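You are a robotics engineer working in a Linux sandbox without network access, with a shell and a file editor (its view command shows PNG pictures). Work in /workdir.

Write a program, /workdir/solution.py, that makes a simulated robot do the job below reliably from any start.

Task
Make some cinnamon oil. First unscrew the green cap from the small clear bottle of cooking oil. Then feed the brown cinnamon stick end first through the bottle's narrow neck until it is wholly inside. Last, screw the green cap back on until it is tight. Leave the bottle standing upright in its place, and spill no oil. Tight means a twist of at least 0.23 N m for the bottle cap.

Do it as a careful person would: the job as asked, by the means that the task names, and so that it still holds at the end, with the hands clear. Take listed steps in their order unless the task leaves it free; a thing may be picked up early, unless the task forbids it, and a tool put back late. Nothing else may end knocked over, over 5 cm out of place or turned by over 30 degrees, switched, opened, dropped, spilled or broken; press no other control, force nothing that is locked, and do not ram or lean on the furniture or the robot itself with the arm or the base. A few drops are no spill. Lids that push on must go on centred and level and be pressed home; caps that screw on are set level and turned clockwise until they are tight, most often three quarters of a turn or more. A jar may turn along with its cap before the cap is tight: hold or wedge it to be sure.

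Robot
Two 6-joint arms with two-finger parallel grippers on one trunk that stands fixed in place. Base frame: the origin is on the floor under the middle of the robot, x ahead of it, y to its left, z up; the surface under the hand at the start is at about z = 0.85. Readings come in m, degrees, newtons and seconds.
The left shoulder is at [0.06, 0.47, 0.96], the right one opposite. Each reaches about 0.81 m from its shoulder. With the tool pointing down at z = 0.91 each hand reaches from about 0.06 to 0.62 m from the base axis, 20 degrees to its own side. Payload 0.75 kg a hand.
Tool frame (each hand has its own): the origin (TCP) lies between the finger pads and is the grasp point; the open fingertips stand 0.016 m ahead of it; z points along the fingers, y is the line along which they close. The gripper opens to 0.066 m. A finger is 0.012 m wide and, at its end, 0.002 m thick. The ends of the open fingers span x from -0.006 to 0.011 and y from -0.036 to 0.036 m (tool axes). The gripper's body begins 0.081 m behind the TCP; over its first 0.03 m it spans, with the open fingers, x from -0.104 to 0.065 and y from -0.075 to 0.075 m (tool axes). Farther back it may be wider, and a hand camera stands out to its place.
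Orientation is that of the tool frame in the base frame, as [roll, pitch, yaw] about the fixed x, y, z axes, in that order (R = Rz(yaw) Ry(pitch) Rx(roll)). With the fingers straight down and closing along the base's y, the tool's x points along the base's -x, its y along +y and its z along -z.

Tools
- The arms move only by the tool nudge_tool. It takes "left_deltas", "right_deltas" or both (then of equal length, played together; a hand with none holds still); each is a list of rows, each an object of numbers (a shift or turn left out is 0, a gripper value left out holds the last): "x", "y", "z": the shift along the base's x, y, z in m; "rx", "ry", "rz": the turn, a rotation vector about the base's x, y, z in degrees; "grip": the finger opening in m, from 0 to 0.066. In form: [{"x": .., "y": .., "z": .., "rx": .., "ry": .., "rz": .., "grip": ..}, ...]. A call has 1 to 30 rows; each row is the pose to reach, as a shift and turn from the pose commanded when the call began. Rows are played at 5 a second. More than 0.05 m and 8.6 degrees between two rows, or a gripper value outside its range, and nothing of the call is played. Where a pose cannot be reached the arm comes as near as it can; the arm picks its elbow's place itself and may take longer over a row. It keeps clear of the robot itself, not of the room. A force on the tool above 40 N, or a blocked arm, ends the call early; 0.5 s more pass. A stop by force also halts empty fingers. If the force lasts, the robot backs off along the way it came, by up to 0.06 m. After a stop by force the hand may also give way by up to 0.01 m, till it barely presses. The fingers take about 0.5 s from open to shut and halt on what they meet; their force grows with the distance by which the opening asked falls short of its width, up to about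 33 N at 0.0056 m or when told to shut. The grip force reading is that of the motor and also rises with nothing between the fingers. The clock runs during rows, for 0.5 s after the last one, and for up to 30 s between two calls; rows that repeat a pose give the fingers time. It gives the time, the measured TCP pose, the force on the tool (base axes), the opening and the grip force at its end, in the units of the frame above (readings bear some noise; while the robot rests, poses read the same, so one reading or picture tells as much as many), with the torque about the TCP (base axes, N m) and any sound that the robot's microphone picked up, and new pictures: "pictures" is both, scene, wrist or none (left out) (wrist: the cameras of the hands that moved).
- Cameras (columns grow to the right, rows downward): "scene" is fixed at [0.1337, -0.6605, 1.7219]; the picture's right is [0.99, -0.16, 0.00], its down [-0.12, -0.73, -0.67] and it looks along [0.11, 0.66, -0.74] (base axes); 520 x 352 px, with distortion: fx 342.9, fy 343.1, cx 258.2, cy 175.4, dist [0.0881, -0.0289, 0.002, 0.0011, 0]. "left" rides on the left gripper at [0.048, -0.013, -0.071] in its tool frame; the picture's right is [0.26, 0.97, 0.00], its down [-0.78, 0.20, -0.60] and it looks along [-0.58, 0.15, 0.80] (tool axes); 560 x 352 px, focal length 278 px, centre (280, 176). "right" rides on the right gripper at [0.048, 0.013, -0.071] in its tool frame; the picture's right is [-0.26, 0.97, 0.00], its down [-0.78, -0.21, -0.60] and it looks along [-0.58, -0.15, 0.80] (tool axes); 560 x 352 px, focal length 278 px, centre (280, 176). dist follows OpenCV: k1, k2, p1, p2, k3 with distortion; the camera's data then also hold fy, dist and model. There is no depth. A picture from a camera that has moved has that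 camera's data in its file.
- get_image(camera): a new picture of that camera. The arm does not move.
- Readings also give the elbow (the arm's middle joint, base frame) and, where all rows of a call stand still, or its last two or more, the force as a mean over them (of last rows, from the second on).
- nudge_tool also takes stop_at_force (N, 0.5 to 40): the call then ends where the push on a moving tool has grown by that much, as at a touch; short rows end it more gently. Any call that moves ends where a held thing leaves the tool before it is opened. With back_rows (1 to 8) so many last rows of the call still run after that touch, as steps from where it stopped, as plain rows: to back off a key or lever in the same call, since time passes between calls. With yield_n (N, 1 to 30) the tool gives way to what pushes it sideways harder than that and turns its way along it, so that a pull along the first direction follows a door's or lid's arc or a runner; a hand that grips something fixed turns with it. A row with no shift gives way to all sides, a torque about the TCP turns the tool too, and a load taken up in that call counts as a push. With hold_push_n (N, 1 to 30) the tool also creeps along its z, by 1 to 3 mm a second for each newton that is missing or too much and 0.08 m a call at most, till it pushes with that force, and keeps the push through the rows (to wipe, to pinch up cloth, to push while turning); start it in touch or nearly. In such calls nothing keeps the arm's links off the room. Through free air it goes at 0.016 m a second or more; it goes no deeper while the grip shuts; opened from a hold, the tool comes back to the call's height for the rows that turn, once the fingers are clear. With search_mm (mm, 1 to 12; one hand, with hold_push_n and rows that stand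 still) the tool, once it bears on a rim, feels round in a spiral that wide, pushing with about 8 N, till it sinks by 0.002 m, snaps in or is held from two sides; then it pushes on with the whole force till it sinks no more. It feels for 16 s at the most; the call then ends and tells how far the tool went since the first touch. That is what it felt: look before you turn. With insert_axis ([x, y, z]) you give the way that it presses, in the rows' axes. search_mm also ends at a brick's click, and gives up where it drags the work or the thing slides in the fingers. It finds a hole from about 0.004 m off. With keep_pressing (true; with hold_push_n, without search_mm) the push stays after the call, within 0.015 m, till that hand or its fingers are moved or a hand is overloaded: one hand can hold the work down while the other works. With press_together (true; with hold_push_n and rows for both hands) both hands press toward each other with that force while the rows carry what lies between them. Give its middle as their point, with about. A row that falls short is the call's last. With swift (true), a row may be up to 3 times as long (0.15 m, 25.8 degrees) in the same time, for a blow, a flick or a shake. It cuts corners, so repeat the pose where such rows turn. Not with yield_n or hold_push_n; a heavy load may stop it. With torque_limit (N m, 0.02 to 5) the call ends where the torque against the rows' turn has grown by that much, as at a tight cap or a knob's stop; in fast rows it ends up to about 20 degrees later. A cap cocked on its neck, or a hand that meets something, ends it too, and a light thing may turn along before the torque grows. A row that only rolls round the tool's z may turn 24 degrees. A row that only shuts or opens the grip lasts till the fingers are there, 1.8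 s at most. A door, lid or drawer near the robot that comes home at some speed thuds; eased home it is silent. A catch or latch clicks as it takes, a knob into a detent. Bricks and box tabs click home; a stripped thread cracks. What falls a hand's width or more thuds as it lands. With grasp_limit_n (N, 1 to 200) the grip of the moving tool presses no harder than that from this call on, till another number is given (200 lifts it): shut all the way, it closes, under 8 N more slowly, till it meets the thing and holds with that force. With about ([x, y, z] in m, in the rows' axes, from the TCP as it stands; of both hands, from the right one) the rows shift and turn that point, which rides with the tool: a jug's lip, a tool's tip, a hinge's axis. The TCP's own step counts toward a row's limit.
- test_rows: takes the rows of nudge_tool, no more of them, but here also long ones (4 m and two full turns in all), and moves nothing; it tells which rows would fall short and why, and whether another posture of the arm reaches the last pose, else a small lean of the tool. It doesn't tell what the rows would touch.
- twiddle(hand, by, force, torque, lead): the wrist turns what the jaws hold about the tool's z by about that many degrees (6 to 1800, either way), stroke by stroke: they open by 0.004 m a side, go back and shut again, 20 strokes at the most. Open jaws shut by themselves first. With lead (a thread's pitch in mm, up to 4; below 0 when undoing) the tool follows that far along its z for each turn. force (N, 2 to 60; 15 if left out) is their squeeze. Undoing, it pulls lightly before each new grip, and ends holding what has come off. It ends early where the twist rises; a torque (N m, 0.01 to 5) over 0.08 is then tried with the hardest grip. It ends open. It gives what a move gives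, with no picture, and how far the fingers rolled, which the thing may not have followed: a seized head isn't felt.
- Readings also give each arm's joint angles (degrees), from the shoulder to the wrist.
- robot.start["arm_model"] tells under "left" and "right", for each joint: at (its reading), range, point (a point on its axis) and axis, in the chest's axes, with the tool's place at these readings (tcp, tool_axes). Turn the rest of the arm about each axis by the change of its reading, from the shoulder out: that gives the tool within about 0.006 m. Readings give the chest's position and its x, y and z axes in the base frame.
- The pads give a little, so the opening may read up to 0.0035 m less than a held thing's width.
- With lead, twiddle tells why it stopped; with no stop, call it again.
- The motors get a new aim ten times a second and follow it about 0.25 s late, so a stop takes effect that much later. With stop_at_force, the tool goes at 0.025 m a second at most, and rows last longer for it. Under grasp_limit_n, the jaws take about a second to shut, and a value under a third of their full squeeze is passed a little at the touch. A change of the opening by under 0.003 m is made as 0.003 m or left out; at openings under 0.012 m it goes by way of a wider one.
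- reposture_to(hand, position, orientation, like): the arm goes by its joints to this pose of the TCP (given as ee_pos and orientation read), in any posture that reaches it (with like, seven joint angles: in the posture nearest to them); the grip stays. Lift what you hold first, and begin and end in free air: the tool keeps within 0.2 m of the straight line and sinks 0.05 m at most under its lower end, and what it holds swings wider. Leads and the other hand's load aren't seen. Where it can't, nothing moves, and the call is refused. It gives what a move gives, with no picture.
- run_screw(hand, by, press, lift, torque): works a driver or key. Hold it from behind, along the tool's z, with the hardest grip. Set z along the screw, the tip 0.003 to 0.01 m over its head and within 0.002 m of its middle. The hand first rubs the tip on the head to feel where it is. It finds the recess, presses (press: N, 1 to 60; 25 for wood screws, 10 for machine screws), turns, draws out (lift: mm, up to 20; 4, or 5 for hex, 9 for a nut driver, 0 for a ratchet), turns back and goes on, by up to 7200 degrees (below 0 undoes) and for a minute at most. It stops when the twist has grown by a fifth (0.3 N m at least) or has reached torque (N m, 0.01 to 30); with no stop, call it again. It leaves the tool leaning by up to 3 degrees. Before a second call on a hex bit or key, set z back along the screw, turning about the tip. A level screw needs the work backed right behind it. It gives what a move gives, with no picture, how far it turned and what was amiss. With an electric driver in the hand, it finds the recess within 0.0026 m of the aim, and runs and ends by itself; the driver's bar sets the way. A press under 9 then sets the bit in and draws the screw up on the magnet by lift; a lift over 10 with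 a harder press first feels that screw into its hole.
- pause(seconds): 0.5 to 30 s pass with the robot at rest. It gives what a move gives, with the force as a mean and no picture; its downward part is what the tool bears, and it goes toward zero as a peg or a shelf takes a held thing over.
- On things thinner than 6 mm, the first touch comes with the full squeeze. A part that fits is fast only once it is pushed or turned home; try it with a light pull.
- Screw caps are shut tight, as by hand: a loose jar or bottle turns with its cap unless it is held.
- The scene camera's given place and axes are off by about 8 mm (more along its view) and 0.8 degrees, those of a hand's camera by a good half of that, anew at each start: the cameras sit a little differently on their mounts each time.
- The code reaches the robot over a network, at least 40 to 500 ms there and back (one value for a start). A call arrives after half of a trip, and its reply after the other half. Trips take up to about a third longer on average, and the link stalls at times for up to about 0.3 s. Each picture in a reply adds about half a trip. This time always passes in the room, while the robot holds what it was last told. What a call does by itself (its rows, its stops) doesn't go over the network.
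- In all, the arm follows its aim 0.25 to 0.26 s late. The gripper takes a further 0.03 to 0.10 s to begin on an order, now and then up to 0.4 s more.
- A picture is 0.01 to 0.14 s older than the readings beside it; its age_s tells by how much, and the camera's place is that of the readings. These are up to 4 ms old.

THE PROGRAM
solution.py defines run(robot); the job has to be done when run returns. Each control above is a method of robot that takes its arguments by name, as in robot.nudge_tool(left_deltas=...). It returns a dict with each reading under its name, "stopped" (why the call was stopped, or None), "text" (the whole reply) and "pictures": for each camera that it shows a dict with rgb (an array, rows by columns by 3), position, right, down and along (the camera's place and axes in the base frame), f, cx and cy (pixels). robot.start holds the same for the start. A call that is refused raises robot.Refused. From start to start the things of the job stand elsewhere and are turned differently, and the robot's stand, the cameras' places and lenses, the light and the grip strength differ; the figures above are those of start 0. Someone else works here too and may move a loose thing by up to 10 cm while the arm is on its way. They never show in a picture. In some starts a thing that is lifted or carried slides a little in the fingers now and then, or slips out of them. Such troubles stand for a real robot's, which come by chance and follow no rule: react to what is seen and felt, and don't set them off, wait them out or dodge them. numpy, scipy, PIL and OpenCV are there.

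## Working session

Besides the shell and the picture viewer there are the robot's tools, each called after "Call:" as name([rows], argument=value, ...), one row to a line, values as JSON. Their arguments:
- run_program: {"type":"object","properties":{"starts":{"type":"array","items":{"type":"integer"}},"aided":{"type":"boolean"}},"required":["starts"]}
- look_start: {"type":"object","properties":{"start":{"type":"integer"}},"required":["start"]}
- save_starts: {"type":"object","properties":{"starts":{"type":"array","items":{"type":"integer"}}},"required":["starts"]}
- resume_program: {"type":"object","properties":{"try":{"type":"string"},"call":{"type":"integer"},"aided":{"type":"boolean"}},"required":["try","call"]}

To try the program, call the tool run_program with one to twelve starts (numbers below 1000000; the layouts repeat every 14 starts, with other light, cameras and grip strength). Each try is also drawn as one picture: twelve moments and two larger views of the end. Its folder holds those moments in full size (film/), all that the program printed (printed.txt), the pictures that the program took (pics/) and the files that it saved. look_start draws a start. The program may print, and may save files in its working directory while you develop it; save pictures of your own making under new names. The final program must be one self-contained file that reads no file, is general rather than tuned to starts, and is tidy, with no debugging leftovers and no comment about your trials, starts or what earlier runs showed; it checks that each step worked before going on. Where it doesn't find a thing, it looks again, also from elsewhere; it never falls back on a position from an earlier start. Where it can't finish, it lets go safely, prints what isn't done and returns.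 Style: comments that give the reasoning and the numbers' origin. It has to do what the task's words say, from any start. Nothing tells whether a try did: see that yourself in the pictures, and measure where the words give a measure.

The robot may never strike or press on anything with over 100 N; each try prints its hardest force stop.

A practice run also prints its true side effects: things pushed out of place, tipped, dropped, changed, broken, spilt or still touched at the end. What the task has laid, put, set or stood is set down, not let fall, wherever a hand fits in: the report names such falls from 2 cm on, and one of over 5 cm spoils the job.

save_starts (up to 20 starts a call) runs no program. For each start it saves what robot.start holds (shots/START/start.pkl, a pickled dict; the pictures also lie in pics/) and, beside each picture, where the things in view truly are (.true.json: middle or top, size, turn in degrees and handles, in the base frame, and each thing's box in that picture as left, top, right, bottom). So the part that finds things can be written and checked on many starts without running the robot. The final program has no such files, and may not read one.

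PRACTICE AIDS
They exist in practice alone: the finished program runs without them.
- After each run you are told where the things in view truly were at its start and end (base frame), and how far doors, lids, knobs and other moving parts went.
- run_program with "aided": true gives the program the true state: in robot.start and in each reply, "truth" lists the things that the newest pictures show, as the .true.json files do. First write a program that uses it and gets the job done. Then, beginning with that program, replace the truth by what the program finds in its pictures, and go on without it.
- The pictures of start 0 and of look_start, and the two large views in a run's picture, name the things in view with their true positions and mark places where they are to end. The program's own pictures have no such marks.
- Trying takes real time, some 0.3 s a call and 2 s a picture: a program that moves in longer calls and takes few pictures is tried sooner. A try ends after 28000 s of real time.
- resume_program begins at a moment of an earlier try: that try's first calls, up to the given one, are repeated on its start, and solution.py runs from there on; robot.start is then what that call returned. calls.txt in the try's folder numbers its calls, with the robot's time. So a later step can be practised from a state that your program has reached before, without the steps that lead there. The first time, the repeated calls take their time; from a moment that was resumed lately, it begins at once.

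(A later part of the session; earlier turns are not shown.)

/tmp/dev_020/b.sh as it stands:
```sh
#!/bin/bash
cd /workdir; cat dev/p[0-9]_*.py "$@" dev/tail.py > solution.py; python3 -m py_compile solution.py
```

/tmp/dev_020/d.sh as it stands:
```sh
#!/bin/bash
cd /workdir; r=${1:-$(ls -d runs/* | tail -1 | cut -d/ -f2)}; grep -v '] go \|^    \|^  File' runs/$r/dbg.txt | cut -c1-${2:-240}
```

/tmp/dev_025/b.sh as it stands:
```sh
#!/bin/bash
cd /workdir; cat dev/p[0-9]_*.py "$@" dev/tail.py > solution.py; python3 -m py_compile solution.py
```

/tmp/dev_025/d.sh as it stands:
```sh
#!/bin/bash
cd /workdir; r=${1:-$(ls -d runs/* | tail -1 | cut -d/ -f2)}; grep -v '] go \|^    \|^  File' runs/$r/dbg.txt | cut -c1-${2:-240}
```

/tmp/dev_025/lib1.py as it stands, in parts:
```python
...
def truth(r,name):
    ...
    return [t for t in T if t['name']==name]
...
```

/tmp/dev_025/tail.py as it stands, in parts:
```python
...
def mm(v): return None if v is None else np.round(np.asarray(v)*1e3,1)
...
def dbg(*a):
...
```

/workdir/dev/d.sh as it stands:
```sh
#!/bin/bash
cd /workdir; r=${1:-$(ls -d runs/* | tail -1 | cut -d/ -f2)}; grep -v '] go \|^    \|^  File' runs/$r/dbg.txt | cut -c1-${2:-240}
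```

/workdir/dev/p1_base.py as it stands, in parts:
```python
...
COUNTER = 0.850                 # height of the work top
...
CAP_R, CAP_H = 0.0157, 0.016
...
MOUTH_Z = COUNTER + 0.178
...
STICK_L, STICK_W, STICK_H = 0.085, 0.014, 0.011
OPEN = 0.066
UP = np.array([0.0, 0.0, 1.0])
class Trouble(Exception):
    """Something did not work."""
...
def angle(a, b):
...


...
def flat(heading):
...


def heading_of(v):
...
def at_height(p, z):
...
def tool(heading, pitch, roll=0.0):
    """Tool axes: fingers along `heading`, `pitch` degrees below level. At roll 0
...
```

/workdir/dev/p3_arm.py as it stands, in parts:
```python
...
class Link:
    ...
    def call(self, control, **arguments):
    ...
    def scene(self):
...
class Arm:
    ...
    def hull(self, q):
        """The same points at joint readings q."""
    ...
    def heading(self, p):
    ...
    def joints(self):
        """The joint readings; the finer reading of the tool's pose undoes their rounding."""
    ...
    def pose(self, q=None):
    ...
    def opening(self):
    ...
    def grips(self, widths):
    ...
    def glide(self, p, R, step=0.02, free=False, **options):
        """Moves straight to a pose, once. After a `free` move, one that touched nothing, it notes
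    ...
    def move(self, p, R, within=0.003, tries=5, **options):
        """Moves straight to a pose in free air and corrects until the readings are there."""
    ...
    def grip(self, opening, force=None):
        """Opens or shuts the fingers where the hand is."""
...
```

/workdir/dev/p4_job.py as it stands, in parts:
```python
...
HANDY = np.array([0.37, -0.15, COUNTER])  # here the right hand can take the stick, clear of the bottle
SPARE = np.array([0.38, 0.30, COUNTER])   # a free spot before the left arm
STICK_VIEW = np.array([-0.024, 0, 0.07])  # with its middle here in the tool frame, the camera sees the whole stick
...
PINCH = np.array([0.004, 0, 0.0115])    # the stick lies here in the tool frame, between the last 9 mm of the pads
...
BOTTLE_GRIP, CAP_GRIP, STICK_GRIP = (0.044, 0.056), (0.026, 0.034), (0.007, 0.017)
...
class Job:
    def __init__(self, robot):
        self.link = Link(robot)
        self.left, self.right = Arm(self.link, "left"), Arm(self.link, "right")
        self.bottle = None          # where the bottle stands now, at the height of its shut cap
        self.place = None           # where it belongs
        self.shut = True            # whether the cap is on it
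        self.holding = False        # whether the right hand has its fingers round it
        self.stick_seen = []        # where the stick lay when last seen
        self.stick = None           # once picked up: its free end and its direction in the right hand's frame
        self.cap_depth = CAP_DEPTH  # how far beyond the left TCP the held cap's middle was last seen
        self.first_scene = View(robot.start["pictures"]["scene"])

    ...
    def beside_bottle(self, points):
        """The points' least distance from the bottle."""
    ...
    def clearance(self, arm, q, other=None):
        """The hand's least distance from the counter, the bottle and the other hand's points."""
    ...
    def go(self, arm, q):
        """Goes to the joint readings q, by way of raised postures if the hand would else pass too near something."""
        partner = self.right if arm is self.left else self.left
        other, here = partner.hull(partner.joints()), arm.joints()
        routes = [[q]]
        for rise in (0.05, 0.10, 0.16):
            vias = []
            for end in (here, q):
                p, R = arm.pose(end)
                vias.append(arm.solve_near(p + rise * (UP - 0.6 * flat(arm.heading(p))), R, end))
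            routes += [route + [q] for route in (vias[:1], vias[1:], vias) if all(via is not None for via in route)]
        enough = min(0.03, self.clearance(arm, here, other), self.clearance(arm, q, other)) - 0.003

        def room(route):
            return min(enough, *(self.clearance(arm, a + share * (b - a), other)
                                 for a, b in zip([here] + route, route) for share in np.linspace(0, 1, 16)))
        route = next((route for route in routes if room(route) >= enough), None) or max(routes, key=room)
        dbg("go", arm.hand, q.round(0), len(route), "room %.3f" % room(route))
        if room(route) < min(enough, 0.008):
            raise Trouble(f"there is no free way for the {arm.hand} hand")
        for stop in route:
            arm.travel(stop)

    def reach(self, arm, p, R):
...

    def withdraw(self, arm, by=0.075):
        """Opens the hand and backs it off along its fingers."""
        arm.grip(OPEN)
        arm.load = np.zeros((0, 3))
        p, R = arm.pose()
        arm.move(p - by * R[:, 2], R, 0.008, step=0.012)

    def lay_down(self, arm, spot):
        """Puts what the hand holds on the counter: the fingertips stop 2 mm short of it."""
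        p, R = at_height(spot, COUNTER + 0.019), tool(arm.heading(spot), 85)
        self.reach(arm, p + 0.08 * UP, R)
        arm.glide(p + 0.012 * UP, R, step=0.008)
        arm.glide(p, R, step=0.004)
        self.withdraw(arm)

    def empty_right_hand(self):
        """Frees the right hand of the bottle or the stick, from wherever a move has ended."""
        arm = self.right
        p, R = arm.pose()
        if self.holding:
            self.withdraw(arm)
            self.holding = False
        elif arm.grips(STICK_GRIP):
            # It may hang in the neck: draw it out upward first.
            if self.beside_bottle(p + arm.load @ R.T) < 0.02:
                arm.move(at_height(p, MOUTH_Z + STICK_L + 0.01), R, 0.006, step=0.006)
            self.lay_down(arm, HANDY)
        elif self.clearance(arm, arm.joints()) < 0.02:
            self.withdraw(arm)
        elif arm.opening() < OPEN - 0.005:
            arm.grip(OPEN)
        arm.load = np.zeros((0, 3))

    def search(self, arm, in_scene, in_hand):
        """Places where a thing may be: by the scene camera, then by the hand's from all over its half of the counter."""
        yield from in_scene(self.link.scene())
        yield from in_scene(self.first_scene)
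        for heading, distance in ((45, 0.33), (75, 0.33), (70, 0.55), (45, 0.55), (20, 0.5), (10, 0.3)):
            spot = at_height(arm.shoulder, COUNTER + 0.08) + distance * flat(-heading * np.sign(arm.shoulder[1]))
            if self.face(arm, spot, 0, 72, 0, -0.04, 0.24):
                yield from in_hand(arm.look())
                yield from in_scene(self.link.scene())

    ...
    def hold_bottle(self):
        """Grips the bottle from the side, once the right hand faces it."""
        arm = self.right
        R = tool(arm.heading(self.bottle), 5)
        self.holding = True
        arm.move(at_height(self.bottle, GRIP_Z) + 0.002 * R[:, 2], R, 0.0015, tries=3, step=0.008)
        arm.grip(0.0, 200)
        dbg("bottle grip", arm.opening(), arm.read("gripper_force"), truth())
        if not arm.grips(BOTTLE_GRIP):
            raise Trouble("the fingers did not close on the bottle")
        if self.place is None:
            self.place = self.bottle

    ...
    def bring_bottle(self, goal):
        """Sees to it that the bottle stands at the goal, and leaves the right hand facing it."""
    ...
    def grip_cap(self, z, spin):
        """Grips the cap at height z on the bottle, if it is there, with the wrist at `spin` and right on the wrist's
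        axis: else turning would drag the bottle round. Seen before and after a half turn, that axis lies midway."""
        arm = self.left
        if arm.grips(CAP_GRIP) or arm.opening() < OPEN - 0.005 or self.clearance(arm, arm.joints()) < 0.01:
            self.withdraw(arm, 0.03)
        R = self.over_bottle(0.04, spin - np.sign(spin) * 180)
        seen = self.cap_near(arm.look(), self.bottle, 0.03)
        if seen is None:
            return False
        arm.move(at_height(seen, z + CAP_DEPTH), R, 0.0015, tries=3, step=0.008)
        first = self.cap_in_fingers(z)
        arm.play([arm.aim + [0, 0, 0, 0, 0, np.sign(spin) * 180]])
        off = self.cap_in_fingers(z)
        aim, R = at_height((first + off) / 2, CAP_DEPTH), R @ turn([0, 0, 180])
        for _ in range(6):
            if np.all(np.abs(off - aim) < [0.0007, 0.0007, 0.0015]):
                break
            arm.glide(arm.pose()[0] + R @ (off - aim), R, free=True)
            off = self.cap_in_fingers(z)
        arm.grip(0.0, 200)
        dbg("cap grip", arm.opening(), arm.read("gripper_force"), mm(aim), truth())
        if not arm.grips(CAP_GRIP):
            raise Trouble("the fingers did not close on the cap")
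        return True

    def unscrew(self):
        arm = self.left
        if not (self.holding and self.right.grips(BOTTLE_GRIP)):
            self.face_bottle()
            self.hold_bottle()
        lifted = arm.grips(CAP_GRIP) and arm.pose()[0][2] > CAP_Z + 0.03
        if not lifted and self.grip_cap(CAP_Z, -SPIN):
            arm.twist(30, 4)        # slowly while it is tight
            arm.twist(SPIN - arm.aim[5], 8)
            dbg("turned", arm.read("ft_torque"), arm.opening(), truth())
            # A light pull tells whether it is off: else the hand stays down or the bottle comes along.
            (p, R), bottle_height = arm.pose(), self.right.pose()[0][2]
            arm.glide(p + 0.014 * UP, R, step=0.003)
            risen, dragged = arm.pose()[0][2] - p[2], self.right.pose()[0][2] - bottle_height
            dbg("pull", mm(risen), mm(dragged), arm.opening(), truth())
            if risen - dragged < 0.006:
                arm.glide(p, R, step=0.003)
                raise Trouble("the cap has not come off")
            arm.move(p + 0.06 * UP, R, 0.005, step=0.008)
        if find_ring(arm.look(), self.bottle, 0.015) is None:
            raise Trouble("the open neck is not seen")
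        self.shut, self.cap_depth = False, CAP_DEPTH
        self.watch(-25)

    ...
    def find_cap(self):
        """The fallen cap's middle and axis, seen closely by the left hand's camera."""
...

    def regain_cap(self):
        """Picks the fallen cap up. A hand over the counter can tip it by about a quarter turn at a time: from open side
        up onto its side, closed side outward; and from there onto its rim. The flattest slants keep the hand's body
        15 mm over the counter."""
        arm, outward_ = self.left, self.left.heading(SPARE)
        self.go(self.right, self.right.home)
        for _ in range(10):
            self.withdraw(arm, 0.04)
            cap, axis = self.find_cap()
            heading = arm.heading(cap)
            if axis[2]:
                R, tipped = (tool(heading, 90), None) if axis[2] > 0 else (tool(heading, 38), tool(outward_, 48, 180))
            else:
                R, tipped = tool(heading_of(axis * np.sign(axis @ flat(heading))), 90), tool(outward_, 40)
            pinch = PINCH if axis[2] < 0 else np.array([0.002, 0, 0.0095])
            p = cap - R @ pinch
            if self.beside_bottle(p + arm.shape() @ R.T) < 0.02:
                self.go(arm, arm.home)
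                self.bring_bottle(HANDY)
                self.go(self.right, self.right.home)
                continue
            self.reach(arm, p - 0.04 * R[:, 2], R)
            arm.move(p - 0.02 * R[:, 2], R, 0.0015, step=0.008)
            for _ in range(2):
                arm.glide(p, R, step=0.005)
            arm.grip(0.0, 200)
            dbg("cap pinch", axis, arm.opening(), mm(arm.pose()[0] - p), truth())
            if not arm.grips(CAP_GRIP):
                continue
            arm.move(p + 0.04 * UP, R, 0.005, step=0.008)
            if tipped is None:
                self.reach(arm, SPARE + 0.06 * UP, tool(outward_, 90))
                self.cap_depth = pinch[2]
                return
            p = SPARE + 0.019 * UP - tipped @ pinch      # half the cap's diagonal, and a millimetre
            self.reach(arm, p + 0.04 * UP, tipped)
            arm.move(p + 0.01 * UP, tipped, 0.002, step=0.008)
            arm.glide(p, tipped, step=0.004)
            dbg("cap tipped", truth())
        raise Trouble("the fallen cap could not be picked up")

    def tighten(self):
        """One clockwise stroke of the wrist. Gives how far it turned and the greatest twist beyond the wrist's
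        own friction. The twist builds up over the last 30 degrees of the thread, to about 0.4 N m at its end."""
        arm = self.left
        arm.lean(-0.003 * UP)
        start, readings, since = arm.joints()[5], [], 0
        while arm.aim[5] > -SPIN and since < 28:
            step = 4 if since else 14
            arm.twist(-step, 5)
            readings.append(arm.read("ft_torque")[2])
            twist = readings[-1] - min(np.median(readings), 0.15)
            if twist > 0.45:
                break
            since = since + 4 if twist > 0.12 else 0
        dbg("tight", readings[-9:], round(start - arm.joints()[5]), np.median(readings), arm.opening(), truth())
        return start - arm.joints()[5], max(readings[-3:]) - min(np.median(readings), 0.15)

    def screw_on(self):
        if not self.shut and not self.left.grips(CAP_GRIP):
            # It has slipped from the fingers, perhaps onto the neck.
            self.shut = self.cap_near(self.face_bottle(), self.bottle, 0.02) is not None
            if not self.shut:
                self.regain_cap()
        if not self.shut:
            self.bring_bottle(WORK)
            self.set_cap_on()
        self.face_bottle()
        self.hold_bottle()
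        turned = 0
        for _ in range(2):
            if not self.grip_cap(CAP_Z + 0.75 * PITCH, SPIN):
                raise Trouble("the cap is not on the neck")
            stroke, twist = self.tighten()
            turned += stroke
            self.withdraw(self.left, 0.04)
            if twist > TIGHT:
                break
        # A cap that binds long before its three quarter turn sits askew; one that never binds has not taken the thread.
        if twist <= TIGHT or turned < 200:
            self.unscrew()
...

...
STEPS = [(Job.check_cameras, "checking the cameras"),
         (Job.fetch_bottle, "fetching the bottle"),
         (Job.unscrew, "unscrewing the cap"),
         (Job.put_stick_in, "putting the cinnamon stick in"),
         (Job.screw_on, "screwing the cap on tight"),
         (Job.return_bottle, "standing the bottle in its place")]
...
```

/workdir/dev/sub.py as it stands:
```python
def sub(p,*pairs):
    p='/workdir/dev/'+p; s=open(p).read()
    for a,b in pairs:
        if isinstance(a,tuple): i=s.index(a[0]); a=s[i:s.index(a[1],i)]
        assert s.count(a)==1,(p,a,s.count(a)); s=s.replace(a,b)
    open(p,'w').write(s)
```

View /workdir/runs/026_start1/film.png

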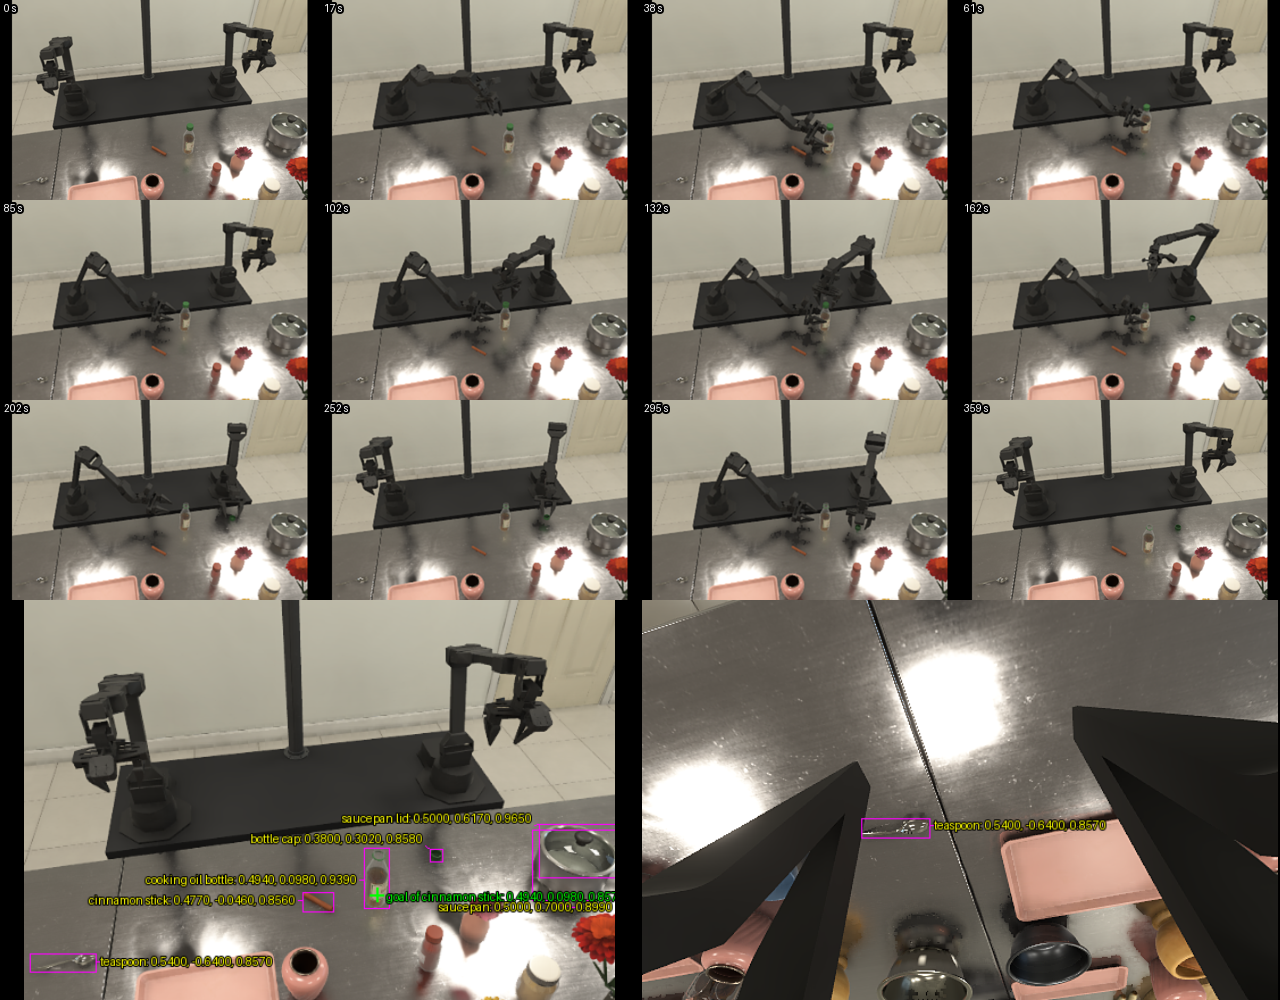

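```bash
cd /workdir; python3 - <<'E'
import sys; sys.path.insert(0,'/workdir/dev')
from sub import sub
sub('p4_job.py',
("SPARE = np.array([0.38, 0.30, COUNTER])   # a free spot before the left arm","SPARE = np.array([0.33, 0.32, COUNTER])   # a free spot before the left arm\nTIPPING = np.array([0.29, 0.20, COUNTER])   # with the bottle away, the left hand has room to swing here"),
("        if room(route) < min(enough, 0.008):","        if room(route) < min(enough, 0.008) or self.beside_bottle(arm.hull(q)) < 0.005:"),
(("    def withdraw(self","    def lay_down"),'''    def withdraw(self, arm, by=0.075):
        """Opens the hand and, if it is at the bottle or the counter, backs it off along its fingers."""
        if arm.opening() < OPEN - 0.005:
            arm.grip(OPEN)
        arm.load = np.zeros((0, 3))
        p, R = arm.pose()
        if p[2] < COUNTER + 0.045 or self.beside_bottle(p[None]) < 0.028:
            arm.move(p - by * R[:, 2], R, 0.008, step=0.012)

'''),
(("        if self.holding:\n            self.withdraw(arm)","    def search"),'''        if arm.grips(STICK_GRIP):
            # It may hang in the neck: draw it out upward first.
            if self.beside_bottle(p + arm.load @ R.T) < 0.02:
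                arm.move(at_height(p, MOUTH_Z + STICK_L + 0.01), R, 0.006, step=0.006)
            self.lay_down(arm, HANDY)
        self.withdraw(arm)

'''),
("        self.holding = False        # whether the right hand has its fingers round it\n",""),
("        self.holding = True\n",""),
("        if not (self.holding and self.right.grips(BOTTLE_GRIP)):","        if not self.right.grips(BOTTLE_GRIP):"),
("        if arm.grips(CAP_GRIP) or arm.opening() < OPEN - 0.005 or self.clearance(arm, arm.joints()) < 0.01:\n            self.withdraw(arm, 0.03)\n","        self.withdraw(arm, 0.04)\n"),
("                    self.withdraw(arm, 0.03)\n                    self.shut = True","                    self.shut = True\n                    self.withdraw(arm, 0.04)"),
("was last seen\n        self.first","was last seen; None if it's held askew\n        self.first"),
(("    def regain_cap(self):","    def tighten"),'''    def regain_cap(self):
        """Picks the fallen cap up, with the bottle out of the way. Over the counter the hand can swing by a quarter
        turn: that tips a cap from open side up onto its side, and from its side over onto its rim."""
        arm, ahead = self.left, self.left.heading(TIPPING)
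        self.cap_depth = None
        if arm.grips(CAP_GRIP):
            self.lay_down(arm, SPARE)
        self.withdraw(arm, 0.04)
        self.go(arm, arm.home)
        self.bring_bottle(HANDY)
        self.go(self.right, self.right.home)
        for _ in range(10):
            cap, axis = self.find_cap()
            pinch = np.array([0.002, 0, 0.0095])    # an upright hand's fingertips stop 1.5 mm short of the counter
            if not axis[2]:
                axis *= np.sign(axis @ flat(ahead - 90))    # the first tipping leaves its closed side this way
                R, leave = tool(heading_of(axis), 90), tool(ahead + 90, 40)
            elif axis[2] < 0 and np.linalg.norm(cap - TIPPING) < 0.04:
                R, leave, pinch = tool(ahead + 90, 40), tool(ahead - 90, 50, 180), PINCH
            else:
                R, leave = tool(arm.heading(cap), 90), tool(ahead, 90)
            p = cap - R @ pinch
            self.reach(arm, p - 0.04 * R[:, 2], R)
            arm.move(p - 0.02 * R[:, 2], R, 0.0015, step=0.008)
            for _ in range(2):
                arm.glide(p, R, step=0.005)
            arm.grip(0.0, 200)
            dbg("cap pinch", axis, arm.opening(), mm(arm.pose()[0] - p), truth())
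            if arm.grips(CAP_GRIP):
                arm.move(p + 0.04 * UP, R, 0.005, step=0.008)
                if axis[2] > 0:
                    self.cap_depth = pinch[2]
                    self.go(arm, arm.home)
                    return
                slant = np.radians(angle(leave @ R.T @ axis, UP))
                p = TIPPING + (CAP_R * np.sin(slant) + CAP_H / 2 * abs(np.cos(slant)) + 0.001) * UP - leave @ pinch
                self.reach(arm, p + 0.04 * UP, leave)
                arm.move(p + 0.01 * UP, leave, 0.002, step=0.008)
                arm.glide(p, leave, step=0.004)
                dbg("cap tipped", truth())
            self.withdraw(arm, 0.05)
        raise Trouble("the fallen cap could not be picked up")

'''),
("        if not self.shut and not self.left.grips(CAP_GRIP):","        if not self.shut and (self.cap_depth is None or not self.left.grips(CAP_GRIP)):"),
)
E
cat > dev/x5.py <<'E'

def _drop(job):
    import random
    r=random.Random(int(abs(job.left.zero[3])*1e6))
    p=np.array([r.uniform(.3,.4),r.uniform(.25,.36),.96])
    job.reach(job.left,p,tool(job.left.heading(p),r.choice((40,60,90)),0))
    try: job.left.grip(OPEN); job.left.grip(0.0)
    except Trouble as t: dbg(t)
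    job.link.call("pause",seconds=3); job.link.scene(); dbg("DROPPED",truth())
STEPS[3]=(_drop,'drop')
E
dev/b.sh dev/x5.py
```

```text
(no output)
```

Call:
run_program(starts=[0,1,2,4,6,9], aided=true)

```text
start 0: the program ran to its end; ended at 568 s after 303 calls; force stops 0; side effects: none; picture: runs/027_start0/film.png
truly, at the start (base frame, m): cooking oil bottle middle [0.305, 0.061, 0.939], turned -155.0 degrees; cinnamon stick middle [0.459, -0.028, 0.856], turned 14.0 degrees; saucepan lid middle [0.5, 0.717, 0.965], turned 90.0 degrees; teaspoon middle [0.54, -0.54, 0.857], turned 90.0 degrees; dahlia middle [0.66, 0.388, 0.952], turned -1.0 degrees; bottle cap middle [0.305, 0.061, 1.023], turned -155.0 degrees; bud vase middle [0.633, 0.4, 0.917], turned 0.0 degrees; saucepan middle [0.5, 0.8, 0.899], turned 90.0 degrees; bottle cap middle [0.569, 0.18, 0.961], turned 0.0 degrees
truly, at the end (base frame, m): cooking oil bottle middle [0.306, 0.063, 0.939], turned -152.0 degrees; cinnamon stick middle [0.459, -0.028, 0.856], turned 14.0 degrees; saucepan lid middle [0.5, 0.717, 0.965], turned 90.0 degrees; teaspoon middle [0.54, -0.54, 0.857], turned 90.0 degrees; dahlia middle [0.66, 0.388, 0.952], turned -1.0 degrees; bottle cap middle [0.306, 0.063, 1.023], turned -51.0 degrees; bud vase middle [0.633, 0.4, 0.917], turned 0.0 degrees; saucepan middle [0.5, 0.8, 0.899], turned 90.0 degrees; bottle cap middle [0.569, 0.18, 0.961], turned 0.0 degrees
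Done: the stick is in the oil, the cap is tight and the bottle stands in its place.

start 1: the program ran to its end; ended at 501 s after 268 calls; force stops 0; side effects: none; picture: runs/027_start1/film.png
truly, at the start (base frame, m): cooking oil bottle middle [0.497, 0.099, 0.939], turned 145.0 degrees; cinnamon stick middle [0.477, -0.046, 0.856], turned 45.0 degrees; saucepan lid middle [0.5, 0.617, 0.965], turned 90.0 degrees; saucepan middle [0.5, 0.7, 0.899], turned 90.0 degrees; teaspoon middle [0.54, -0.64, 0.857], turned 90.0 degrees; bottle cap middle [0.497, 0.099, 1.023], turned 145.0 degrees; dahlia middle [0.66, 0.288, 0.952], turned -1.0 degrees
truly, at the end (base frame, m): cooking oil bottle middle [0.498, 0.1, 0.939], turned 147.0 degrees; cinnamon stick middle [0.477, -0.046, 0.856], turned 45.0 degrees; saucepan lid middle [0.5, 0.617, 0.965], turned 90.0 degrees; saucepan middle [0.5, 0.7, 0.899], turned 90.0 degrees; teaspoon middle [0.54, -0.64, 0.857], turned 90.0 degrees; bottle cap middle [0.498, 0.1, 1.024], turned -147.0 degrees
Done: the stick is in the oil, the cap is tight and the bottle stands in its place.

start 2: the program ran to its end; ended at 578 s after 369 calls; force stops 0; side effects: oil/cap on the floor; picture: runs/027_start2/film.png
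truly, at the start (base frame, m): cooking oil bottle middle [0.498, -0.001, 0.939], turned -175.0 degrees; cinnamon stick middle [0.454, -0.162, 0.856], turned 49.0 degrees; saucepan lid middle [0.55, 0.717, 0.965], turned 90.0 degrees; teaspoon middle [0.59, -0.54, 0.857], turned 90.0 degrees
truly, at the end (base frame, m): cooking oil bottle middle [0.497, -0.003, 0.939], turned -176.0 degrees; cinnamon stick middle [0.454, -0.162, 0.856], turned 49.0 degrees; saucepan lid middle [0.55, 0.717, 0.965], turned 90.0 degrees; teaspoon middle [0.59, -0.54, 0.857], turned 90.0 degrees
Setback in screwing the cap on tight: the cap has fallen and was not found.
Setback in screwing the cap on tight: the cap has fallen and was not found.
Setback in screwing the cap on tight: the cap has fallen and was not found.
Setback in screwing the cap on tight: the cap has fallen and was not found.
Setback in screwing the cap on tight: the cap has fallen and was not found.
Not done: screwing the cap on tight, standing the bottle in its place.

start 4: the program ran to its end; ended at 432 s after 205 calls; force stops 0; side effects: none; picture: runs/027_start4/film.png
truly, at the start (base frame, m): cooking oil bottle middle [0.336, 0.114, 0.939], turned 50.0 degrees; cinnamon stick middle [0.466, -0.178, 0.856], turned 178.0 degrees; bottle cap middle [0.336, 0.114, 1.023], turned 50.0 degrees; bottle cap middle [0.56, 0.08, 0.961], turned 0.0 degrees; chilli sauce bottle middle [0.56, 0.08, 0.908], turned 0.0 degrees; teaspoon middle [0.59, -0.64, 0.857], turned 90.0 degrees
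truly, at the end (base frame, m): cooking oil bottle middle [0.335, 0.12, 0.939], turned 50.0 degrees; cinnamon stick middle [0.466, -0.178, 0.856], turned 178.0 degrees; bottle cap middle [0.335, 0.12, 1.023], turned 115.0 degrees; bottle cap middle [0.56, 0.08, 0.961], turned 0.0 degrees; chilli sauce bottle middle [0.56, 0.08, 0.908], turned 0.0 degrees; teaspoon middle [0.59, -0.64, 0.857], turned 90.0 degrees
Done: the stick is in the oil, the cap is tight and the bottle stands in its place.

start 6: the program ran to its end; ended at 519 s after 271 calls; force stops 0; side effects: none; picture: runs/027_start6/film.png
truly, at the start (base frame, m): cooking oil bottle middle [0.309, 0.001, 0.939], turned 167.0 degrees; cinnamon stick middle [0.397, -0.06, 0.856], turned 0.0 degrees; saucepan lid middle [0.5, 0.717, 0.965], turned 90.0 degrees; teaspoon middle [0.54, -0.54, 0.857], turned 90.0 degrees; bottle cap middle [0.517, 0.18, 0.961], turned 0.0 degrees; dahlia middle [0.66, 0.388, 0.952], turned -1.0 degrees; bud vase middle [0.633, 0.4, 0.917], turned 0.0 degrees; saucepan middle [0.5, 0.8, 0.899], turned 90.0 degrees
truly, at the end (base frame, m): cooking oil bottle middle [0.31, 0.004, 0.939], turned 167.0 degrees; cinnamon stick middle [0.397, -0.06, 0.856], turned 0.0 degrees; teaspoon middle [0.54, -0.54, 0.857], turned 90.0 degrees; bottle cap middle [0.517, 0.18, 0.961], turned 0.0 degrees
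Done: the stick is in the oil, the cap is tight and the bottle stands in its place.

start 9: the program ran to its end; ended at 500 s after 289 calls; force stops 0; side effects: none; picture: runs/027_start9/film.png
truly, at the start (base frame, m): cooking oil bottle middle [0.268, -0.03, 0.939], turned -31.0 degrees; cinnamon stick middle [0.455, -0.054, 0.856], turned 5.0 degrees; saucepan lid middle [0.5, 0.667, 0.965], turned 90.0 degrees; teaspoon middle [0.54, -0.59, 0.857], turned 90.0 degrees; saucepan middle [0.5, 0.75, 0.899], turned 90.0 degrees; dahlia middle [0.66, 0.338, 0.952], turned -1.0 degrees; bud vase middle [0.633, 0.35, 0.917], turned 0.0 degrees
truly, at the end (base frame, m): cooking oil bottle middle [0.267, -0.028, 0.939], turned -31.0 degrees; cinnamon stick middle [0.455, -0.054, 0.856], turned 5.0 degrees; teaspoon middle [0.54, -0.59, 0.857], turned 90.0 degrees; dahlia middle [0.66, 0.338, 0.952], turned -1.0 degrees
Done: the stick is in the oil, the cap is tight and the bottle stands in its place.
```

```bash
cd /workdir; for d in runs/027_*; do echo == $d; dev/d.sh ${d#runs/} 230 | sed -n '/DROPPED/,$p' | grep 'DROPPED\|fallen\|face\|cap pinch\|tipped\|TROUBLE\|tried\|tight\|Error\|split' | sed 's/cin([^)]*)//;s/coo([^)]*)//' | cut -c1-170| head -18; done
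```

```text
== runs/027_start0
[166 155s] DROPPED   bot(363,289,858 y86 t180)
[267 238s] fallen [9.6 6.4 5.3 5.3 6.5 5.6 4.7 5.7 6.6 6.3 4.9 5.7 6.4 6.7] [366. 283. 859.] [0. 0. 1.] 0.95
[267 238s] face 0.27
[276 249s] cap pinch [-0. -0. -1.] 0.0307 [ 1.6 -0.5  0.2]   bot(363,289,858 y86 t180)
[283 257s] cap tipped   bot(287,206,858 y87 t180)
[294 265s] fallen [9.1 6.3 5.5 7.  5.3 4.9 5.4 6.8 5.6 4.9 6.1 6.4 6.  4.8] [290. 201. 859.] [0. 0. 1.] 0.93
[294 265s] face 0.25
[304 277s] cap pinch [-0. -0. -1.] 0.0304 [ 0.  -0.7 -0.1]   bot(288,205,858 y87 t180)
[313 290s] cap tipped   bot(288,205,866 y131 t90)
[325 299s] fallen [ 5.5  6.6  4.2  5.2  6.8 10.3  6.9  5.3  4.3  3.9  3.8  4.8  4.2  3.9] [296. 196. 865.] [0.75 0.66 0.01] 0.9
[334 310s] cap pinch [-0.7545 -0.6563 -0.    ] 0.0281 [ 0.5 -0.3  1.1]   bot(292,199,873 y-47 t90)
[342 322s] cap tipped   bot(283,201,874 y45 t40)
[354 332s] fallen [9.1 7.  6.2 7.4 6.2 6.  6.  7.6 6.7 5.6 6.3 6.6 7.1 5.8] [278. 188. 858.] [0. 0. 1.] 0.92
[354 332s] face 0.99
[363 343s] cap pinch [0. 0. 1.] 0.0304 [ 0.5 -1.3  0.3]   bot(275,193,858 y40 t0)
[464 425s] tried [-1.  -0.1 -4.2] 3.4373867117281356   bot(329,126,1032 y-140 t0)
[564 510s] tight [0.09, 0.08, 0.23, 0.32, 0.42, 0.45, 0.53, 0.49, 0.73] 273 0.09 0.0297   bot(330,126,1024 y-52 t0)
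== runs/027_start1
[179 165s] DROPPED   bot(330,348,858 y-7 t0)
[281 250s] fallen [9.6 7.5 6.5 5.5 6.7 7.2 5.8 5.7 6.5 7.  6.  6.  7.1 6.9] [323. 351. 857.] [0. 0. 1.] 0.94
[281 250s] face 1.0
[292 262s] cap pinch [0. 0. 1.] 0.0302 [0.9 0.2 0.4]   bot(330,349,858 y-7 t0)
[400 349s] tried [ 0.4  0.4 -3.5] 0.6867126121125674   bot(341,117,1033 y134 t0)
[493 430s] tight [0.12, 0.08, 0.1, 0.28, 0.31, 0.41, 0.47, 0.54, 0.6] 270 0.11 0.0302   bot(343,115,1024 y-136 t0)
== runs/027_start2
[180 157s] DROPPED   bot(384,364,858 y100 t180)
[290 244s] fallen [9.4 6.7 6.3 4.8 5.5 6.6 5.3 4.4 5.2 6.6 5.6 4.8 5.9 6.4] [389. 360. 859.] [-0.  0.  1.] 0.93
[290 244s] face 0.26
[299 254s] cap pinch [-0. -0. -1.] 0.0304 [ 1.3 -0.6  0.4]   bot(384,364,858 y100 t180)
[306 262s] cap tipped   bot(285,204,859 y68 t180)
[317 270s] fallen [11.2  6.2  6.   7.3  5.6  5.1  5.7  6.6  6.   5.9  6.4  7.1  6.3  5.5] [290. 202. 859.] [ 0. -0.  1.] 0.99
[317 270s] face 0.22
[327 282s] cap pinch [-0. -0. -1.] 0.0304 [-0.4 -0.2  0.6]   bot(285,205,858 y69 t180)
[336 293s] cap tipped   bot(285,204,866 y130 t90)
[348 302s] fallen [ 5.6  6.6  4.8  5.6  7.5 11.1  7.4  5.6  4.6  4.2  4.4  5.3  4.8  4.4] [292. 200. 866.] [0.74 0.67 0.01] 0.99
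[359 314s] cap pinch [-0.7408 -0.6717 -0.    ] 0.0304 [ 1.3 -1.1 -1.2]   bot(288,201,867 y129 t90)
[367 326s] cap tipped   bot(283,202,870 y-2 t41)
[411 353s] TROUBLE the cap has fallen and was not found  
[470 397s] TROUBLE the cap has fallen and was not found  
[523 436s] TROUBLE the cap has fallen and was not found  
[574 473s] TROUBLE the cap has fallen and was not found  
[625 510s] TROUBLE the cap has fallen and was not found  
== runs/027_start4
[117 130s] DROPPED   bot(363,257,858 y-126 t0)
[211 217s] fallen [9.5 6.9 5.6 6.2 7.7 6.2 6.1 6.2 7.2 6.3 5.7 6.6 6.6 6.9] [360. 256. 858.] [0. 0. 1.] 0.94
[211 217s] face 0.96
[222 230s] cap pinch [0. 0. 1.] 0.0304 [0.3 0.3 0.4]   bot(363,257,859 y-126 t1)
[325 325s] tried [ 0.1 -0.1 -4.4] 4.119158344651037   bot(336,119,1032 y26 t1)
[409 408s] tight [0.07, 0.05, 0.23, 0.3, 0.42, 0.43, 0.47, 0.49, 0.65] 274 0.08 0.0304   bot(336,121,1024 y115 t0)
== runs/027_start6
[186 174s] DROPPED   bot(401,245,858 y-6 t0)
[290 264s] fallen [9.1 6.9 5.7 5.9 7.3 6.1 5.3 5.8 6.3 6.7 5.5 6.2 6.8 6.7] [395. 252. 858.] [0. 0. 1.] 0.93
[290 264s] face 0.97
[299 274s] cap pinch [0. 0. 1.] 0.03 [ 1.2 -0.4  0.1]   bot(402,245,858 y-6 t0)
[411 368s] tried [ 0.1 -0.4 -5. ] 4.536310442556034   bot(343,111,1032 y144 t1)
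[507 452s] tight [0.09, 0.11, 0.25, 0.31, 0.38, 0.44, 0.47, 0.51, 0.85] 273 0.09 0.03   bot(341,110,1024 y-127 t1)
== runs/027_start9
[191 164s] DROPPED   bot(392,299,858 y160 t0)
[295 245s] fallen [9.5 7.2 6.2 5.7 7.  7.1 5.7 5.5 6.7 6.8 5.5 6.1 6.8 7. ] [388. 301. 858.] [-0.  0.  1.] 0.95
[295 245s] face 0.98
[312 261s] cap pinch [0. 0. 1.] 0.0302 [ 0.6 -0.1  2.5]   bot(392,299,858 y160 t0)
[418 341s] tried [-0.6  2.8 -0.4] 2.903564145008047   bot(337,119,1036 y-56 t0)
[438 353s] tried [-0.5  0.9 -6.6] 3.7441702349513446   bot(337,117,1030 y-56 t1)
[539 432s] tight [0.09, 0.06, 0.28, 0.33, 0.4, 0.47, 0.54, 0.53, 0.79] 273 0.10500000000000001 0.0302   bot(336,117,1024 y32 t1)
```

```bash
cd /workdir && ls dev && wc -l dev/p*.py dev/tail.py && cat dev/b.sh && cat dev/p1_base.py
```

```text
b.sh
ba.py
capfit.py
d.sh
e1.py
e2.py
e3.py
fing.py
fr.py
fr2.py
lib0.py
lib1.py
m.png
mont.py
off.py
ov.py
p1_base.py
p2_vision.py
p3_arm.py
p4_job.py
r.sh
res.py
show.py
slide.py
sub.py
sum.py
t1.py
t2.py
t3.py
t4.py
t5.py
t6.py
t7.py
t8.py
t9.py
tail.py
x1.py
x2.py
x3.py
x4.py
x5.py
   85 dev/p1_base.py
  420 dev/p2_vision.py
  287 dev/p3_arm.py
  703 dev/p4_job.py
   47 dev/tail.py
 1542 total
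#!/bin/bash
cd /workdir; cat dev/p[0-9]_*.py "$@" dev/tail.py > solution.py; python3 -m py_compile solution.py
import warnings
from contextlib import suppress
from itertools import chain

import cv2
import numpy as np
from scipy.ndimage import map_coordinates
from scipy.optimize import least_squares
from scipy.spatial.distance import cdist
from scipy.spatial.transform import Rotation

# Sizes of the things (m), measured in calibrated close views.
COUNTER = 0.850                 # height of the work top
STAND = 0.833                   # and of the robot's stand, which adjoins it
BOTTLE_R = 0.027
CAP_R, CAP_H = 0.0157, 0.016
CAP_Z = COUNTER + 0.173         # middle of the shut cap on the standing bottle
MOUTH_Z = COUNTER + 0.178
PITCH = 0.0044                  # the cap rises 3.3 mm over the three quarter turn of its thread
RING_R, RING_Z = 0.0144, COUNTER + 0.1615       # middle line of the tamper ring
STICK_L, STICK_W, STICK_H = 0.085, 0.014, 0.011
OPEN = 0.066
UP = np.array([0.0, 0.0, 1.0])


class Trouble(Exception):
    """Something did not work."""


class Refusal(Trouble):
    """The robot would not make a move."""


# ---------------------------------------------------------------- geometry

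def unit(v):
    v = np.asarray(v, float)
    return v / np.linalg.norm(v, axis=-1, keepdims=True)


def turn(vector):
    """Rotation matrix of a rotation vector in degrees."""
    return Rotation.from_rotvec(np.asarray(vector, float), degrees=True).as_matrix()


def turn_of(R):
    """Rotation vector, in degrees, of a rotation matrix."""
    return Rotation.from_matrix(R).as_rotvec(degrees=True)


def angle(a, b):
    return float(np.degrees(np.arccos(np.clip(unit(a) @ unit(b), -1, 1))))


def swing(a, b):
    """The smallest rotation that takes direction a to direction b."""
    axis = np.cross(unit(a), unit(b))
    return turn(axis / max(np.linalg.norm(axis), 1e-9) * angle(a, b))


def flat(heading):
    return np.array([np.cos(np.radians(heading)), np.sin(np.radians(heading)), 0.0])


def heading_of(v):
    return float(np.degrees(np.arctan2(v[1], v[0])))


def at_height(p, z):
    return np.array([p[0], p[1], z])


def tool(heading, pitch, roll=0.0):
    """Tool axes: fingers along `heading`, `pitch` degrees below level. At roll 0
    they close level and the camera hangs below (or behind) them."""
    z = flat(heading) * np.cos(np.radians(pitch)) - UP * np.sin(np.radians(pitch))
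    y = flat(heading + 90)
    return np.column_stack([np.cross(y, z), y, z]) @ turn([0, 0, roll])


def across(axis):
    """Two unit vectors square to `axis` and to each other."""
    a = unit(np.cross(axis, np.eye(3)[np.argmin(np.abs(axis))]))
    return np.array([a, np.cross(axis, a)])
```

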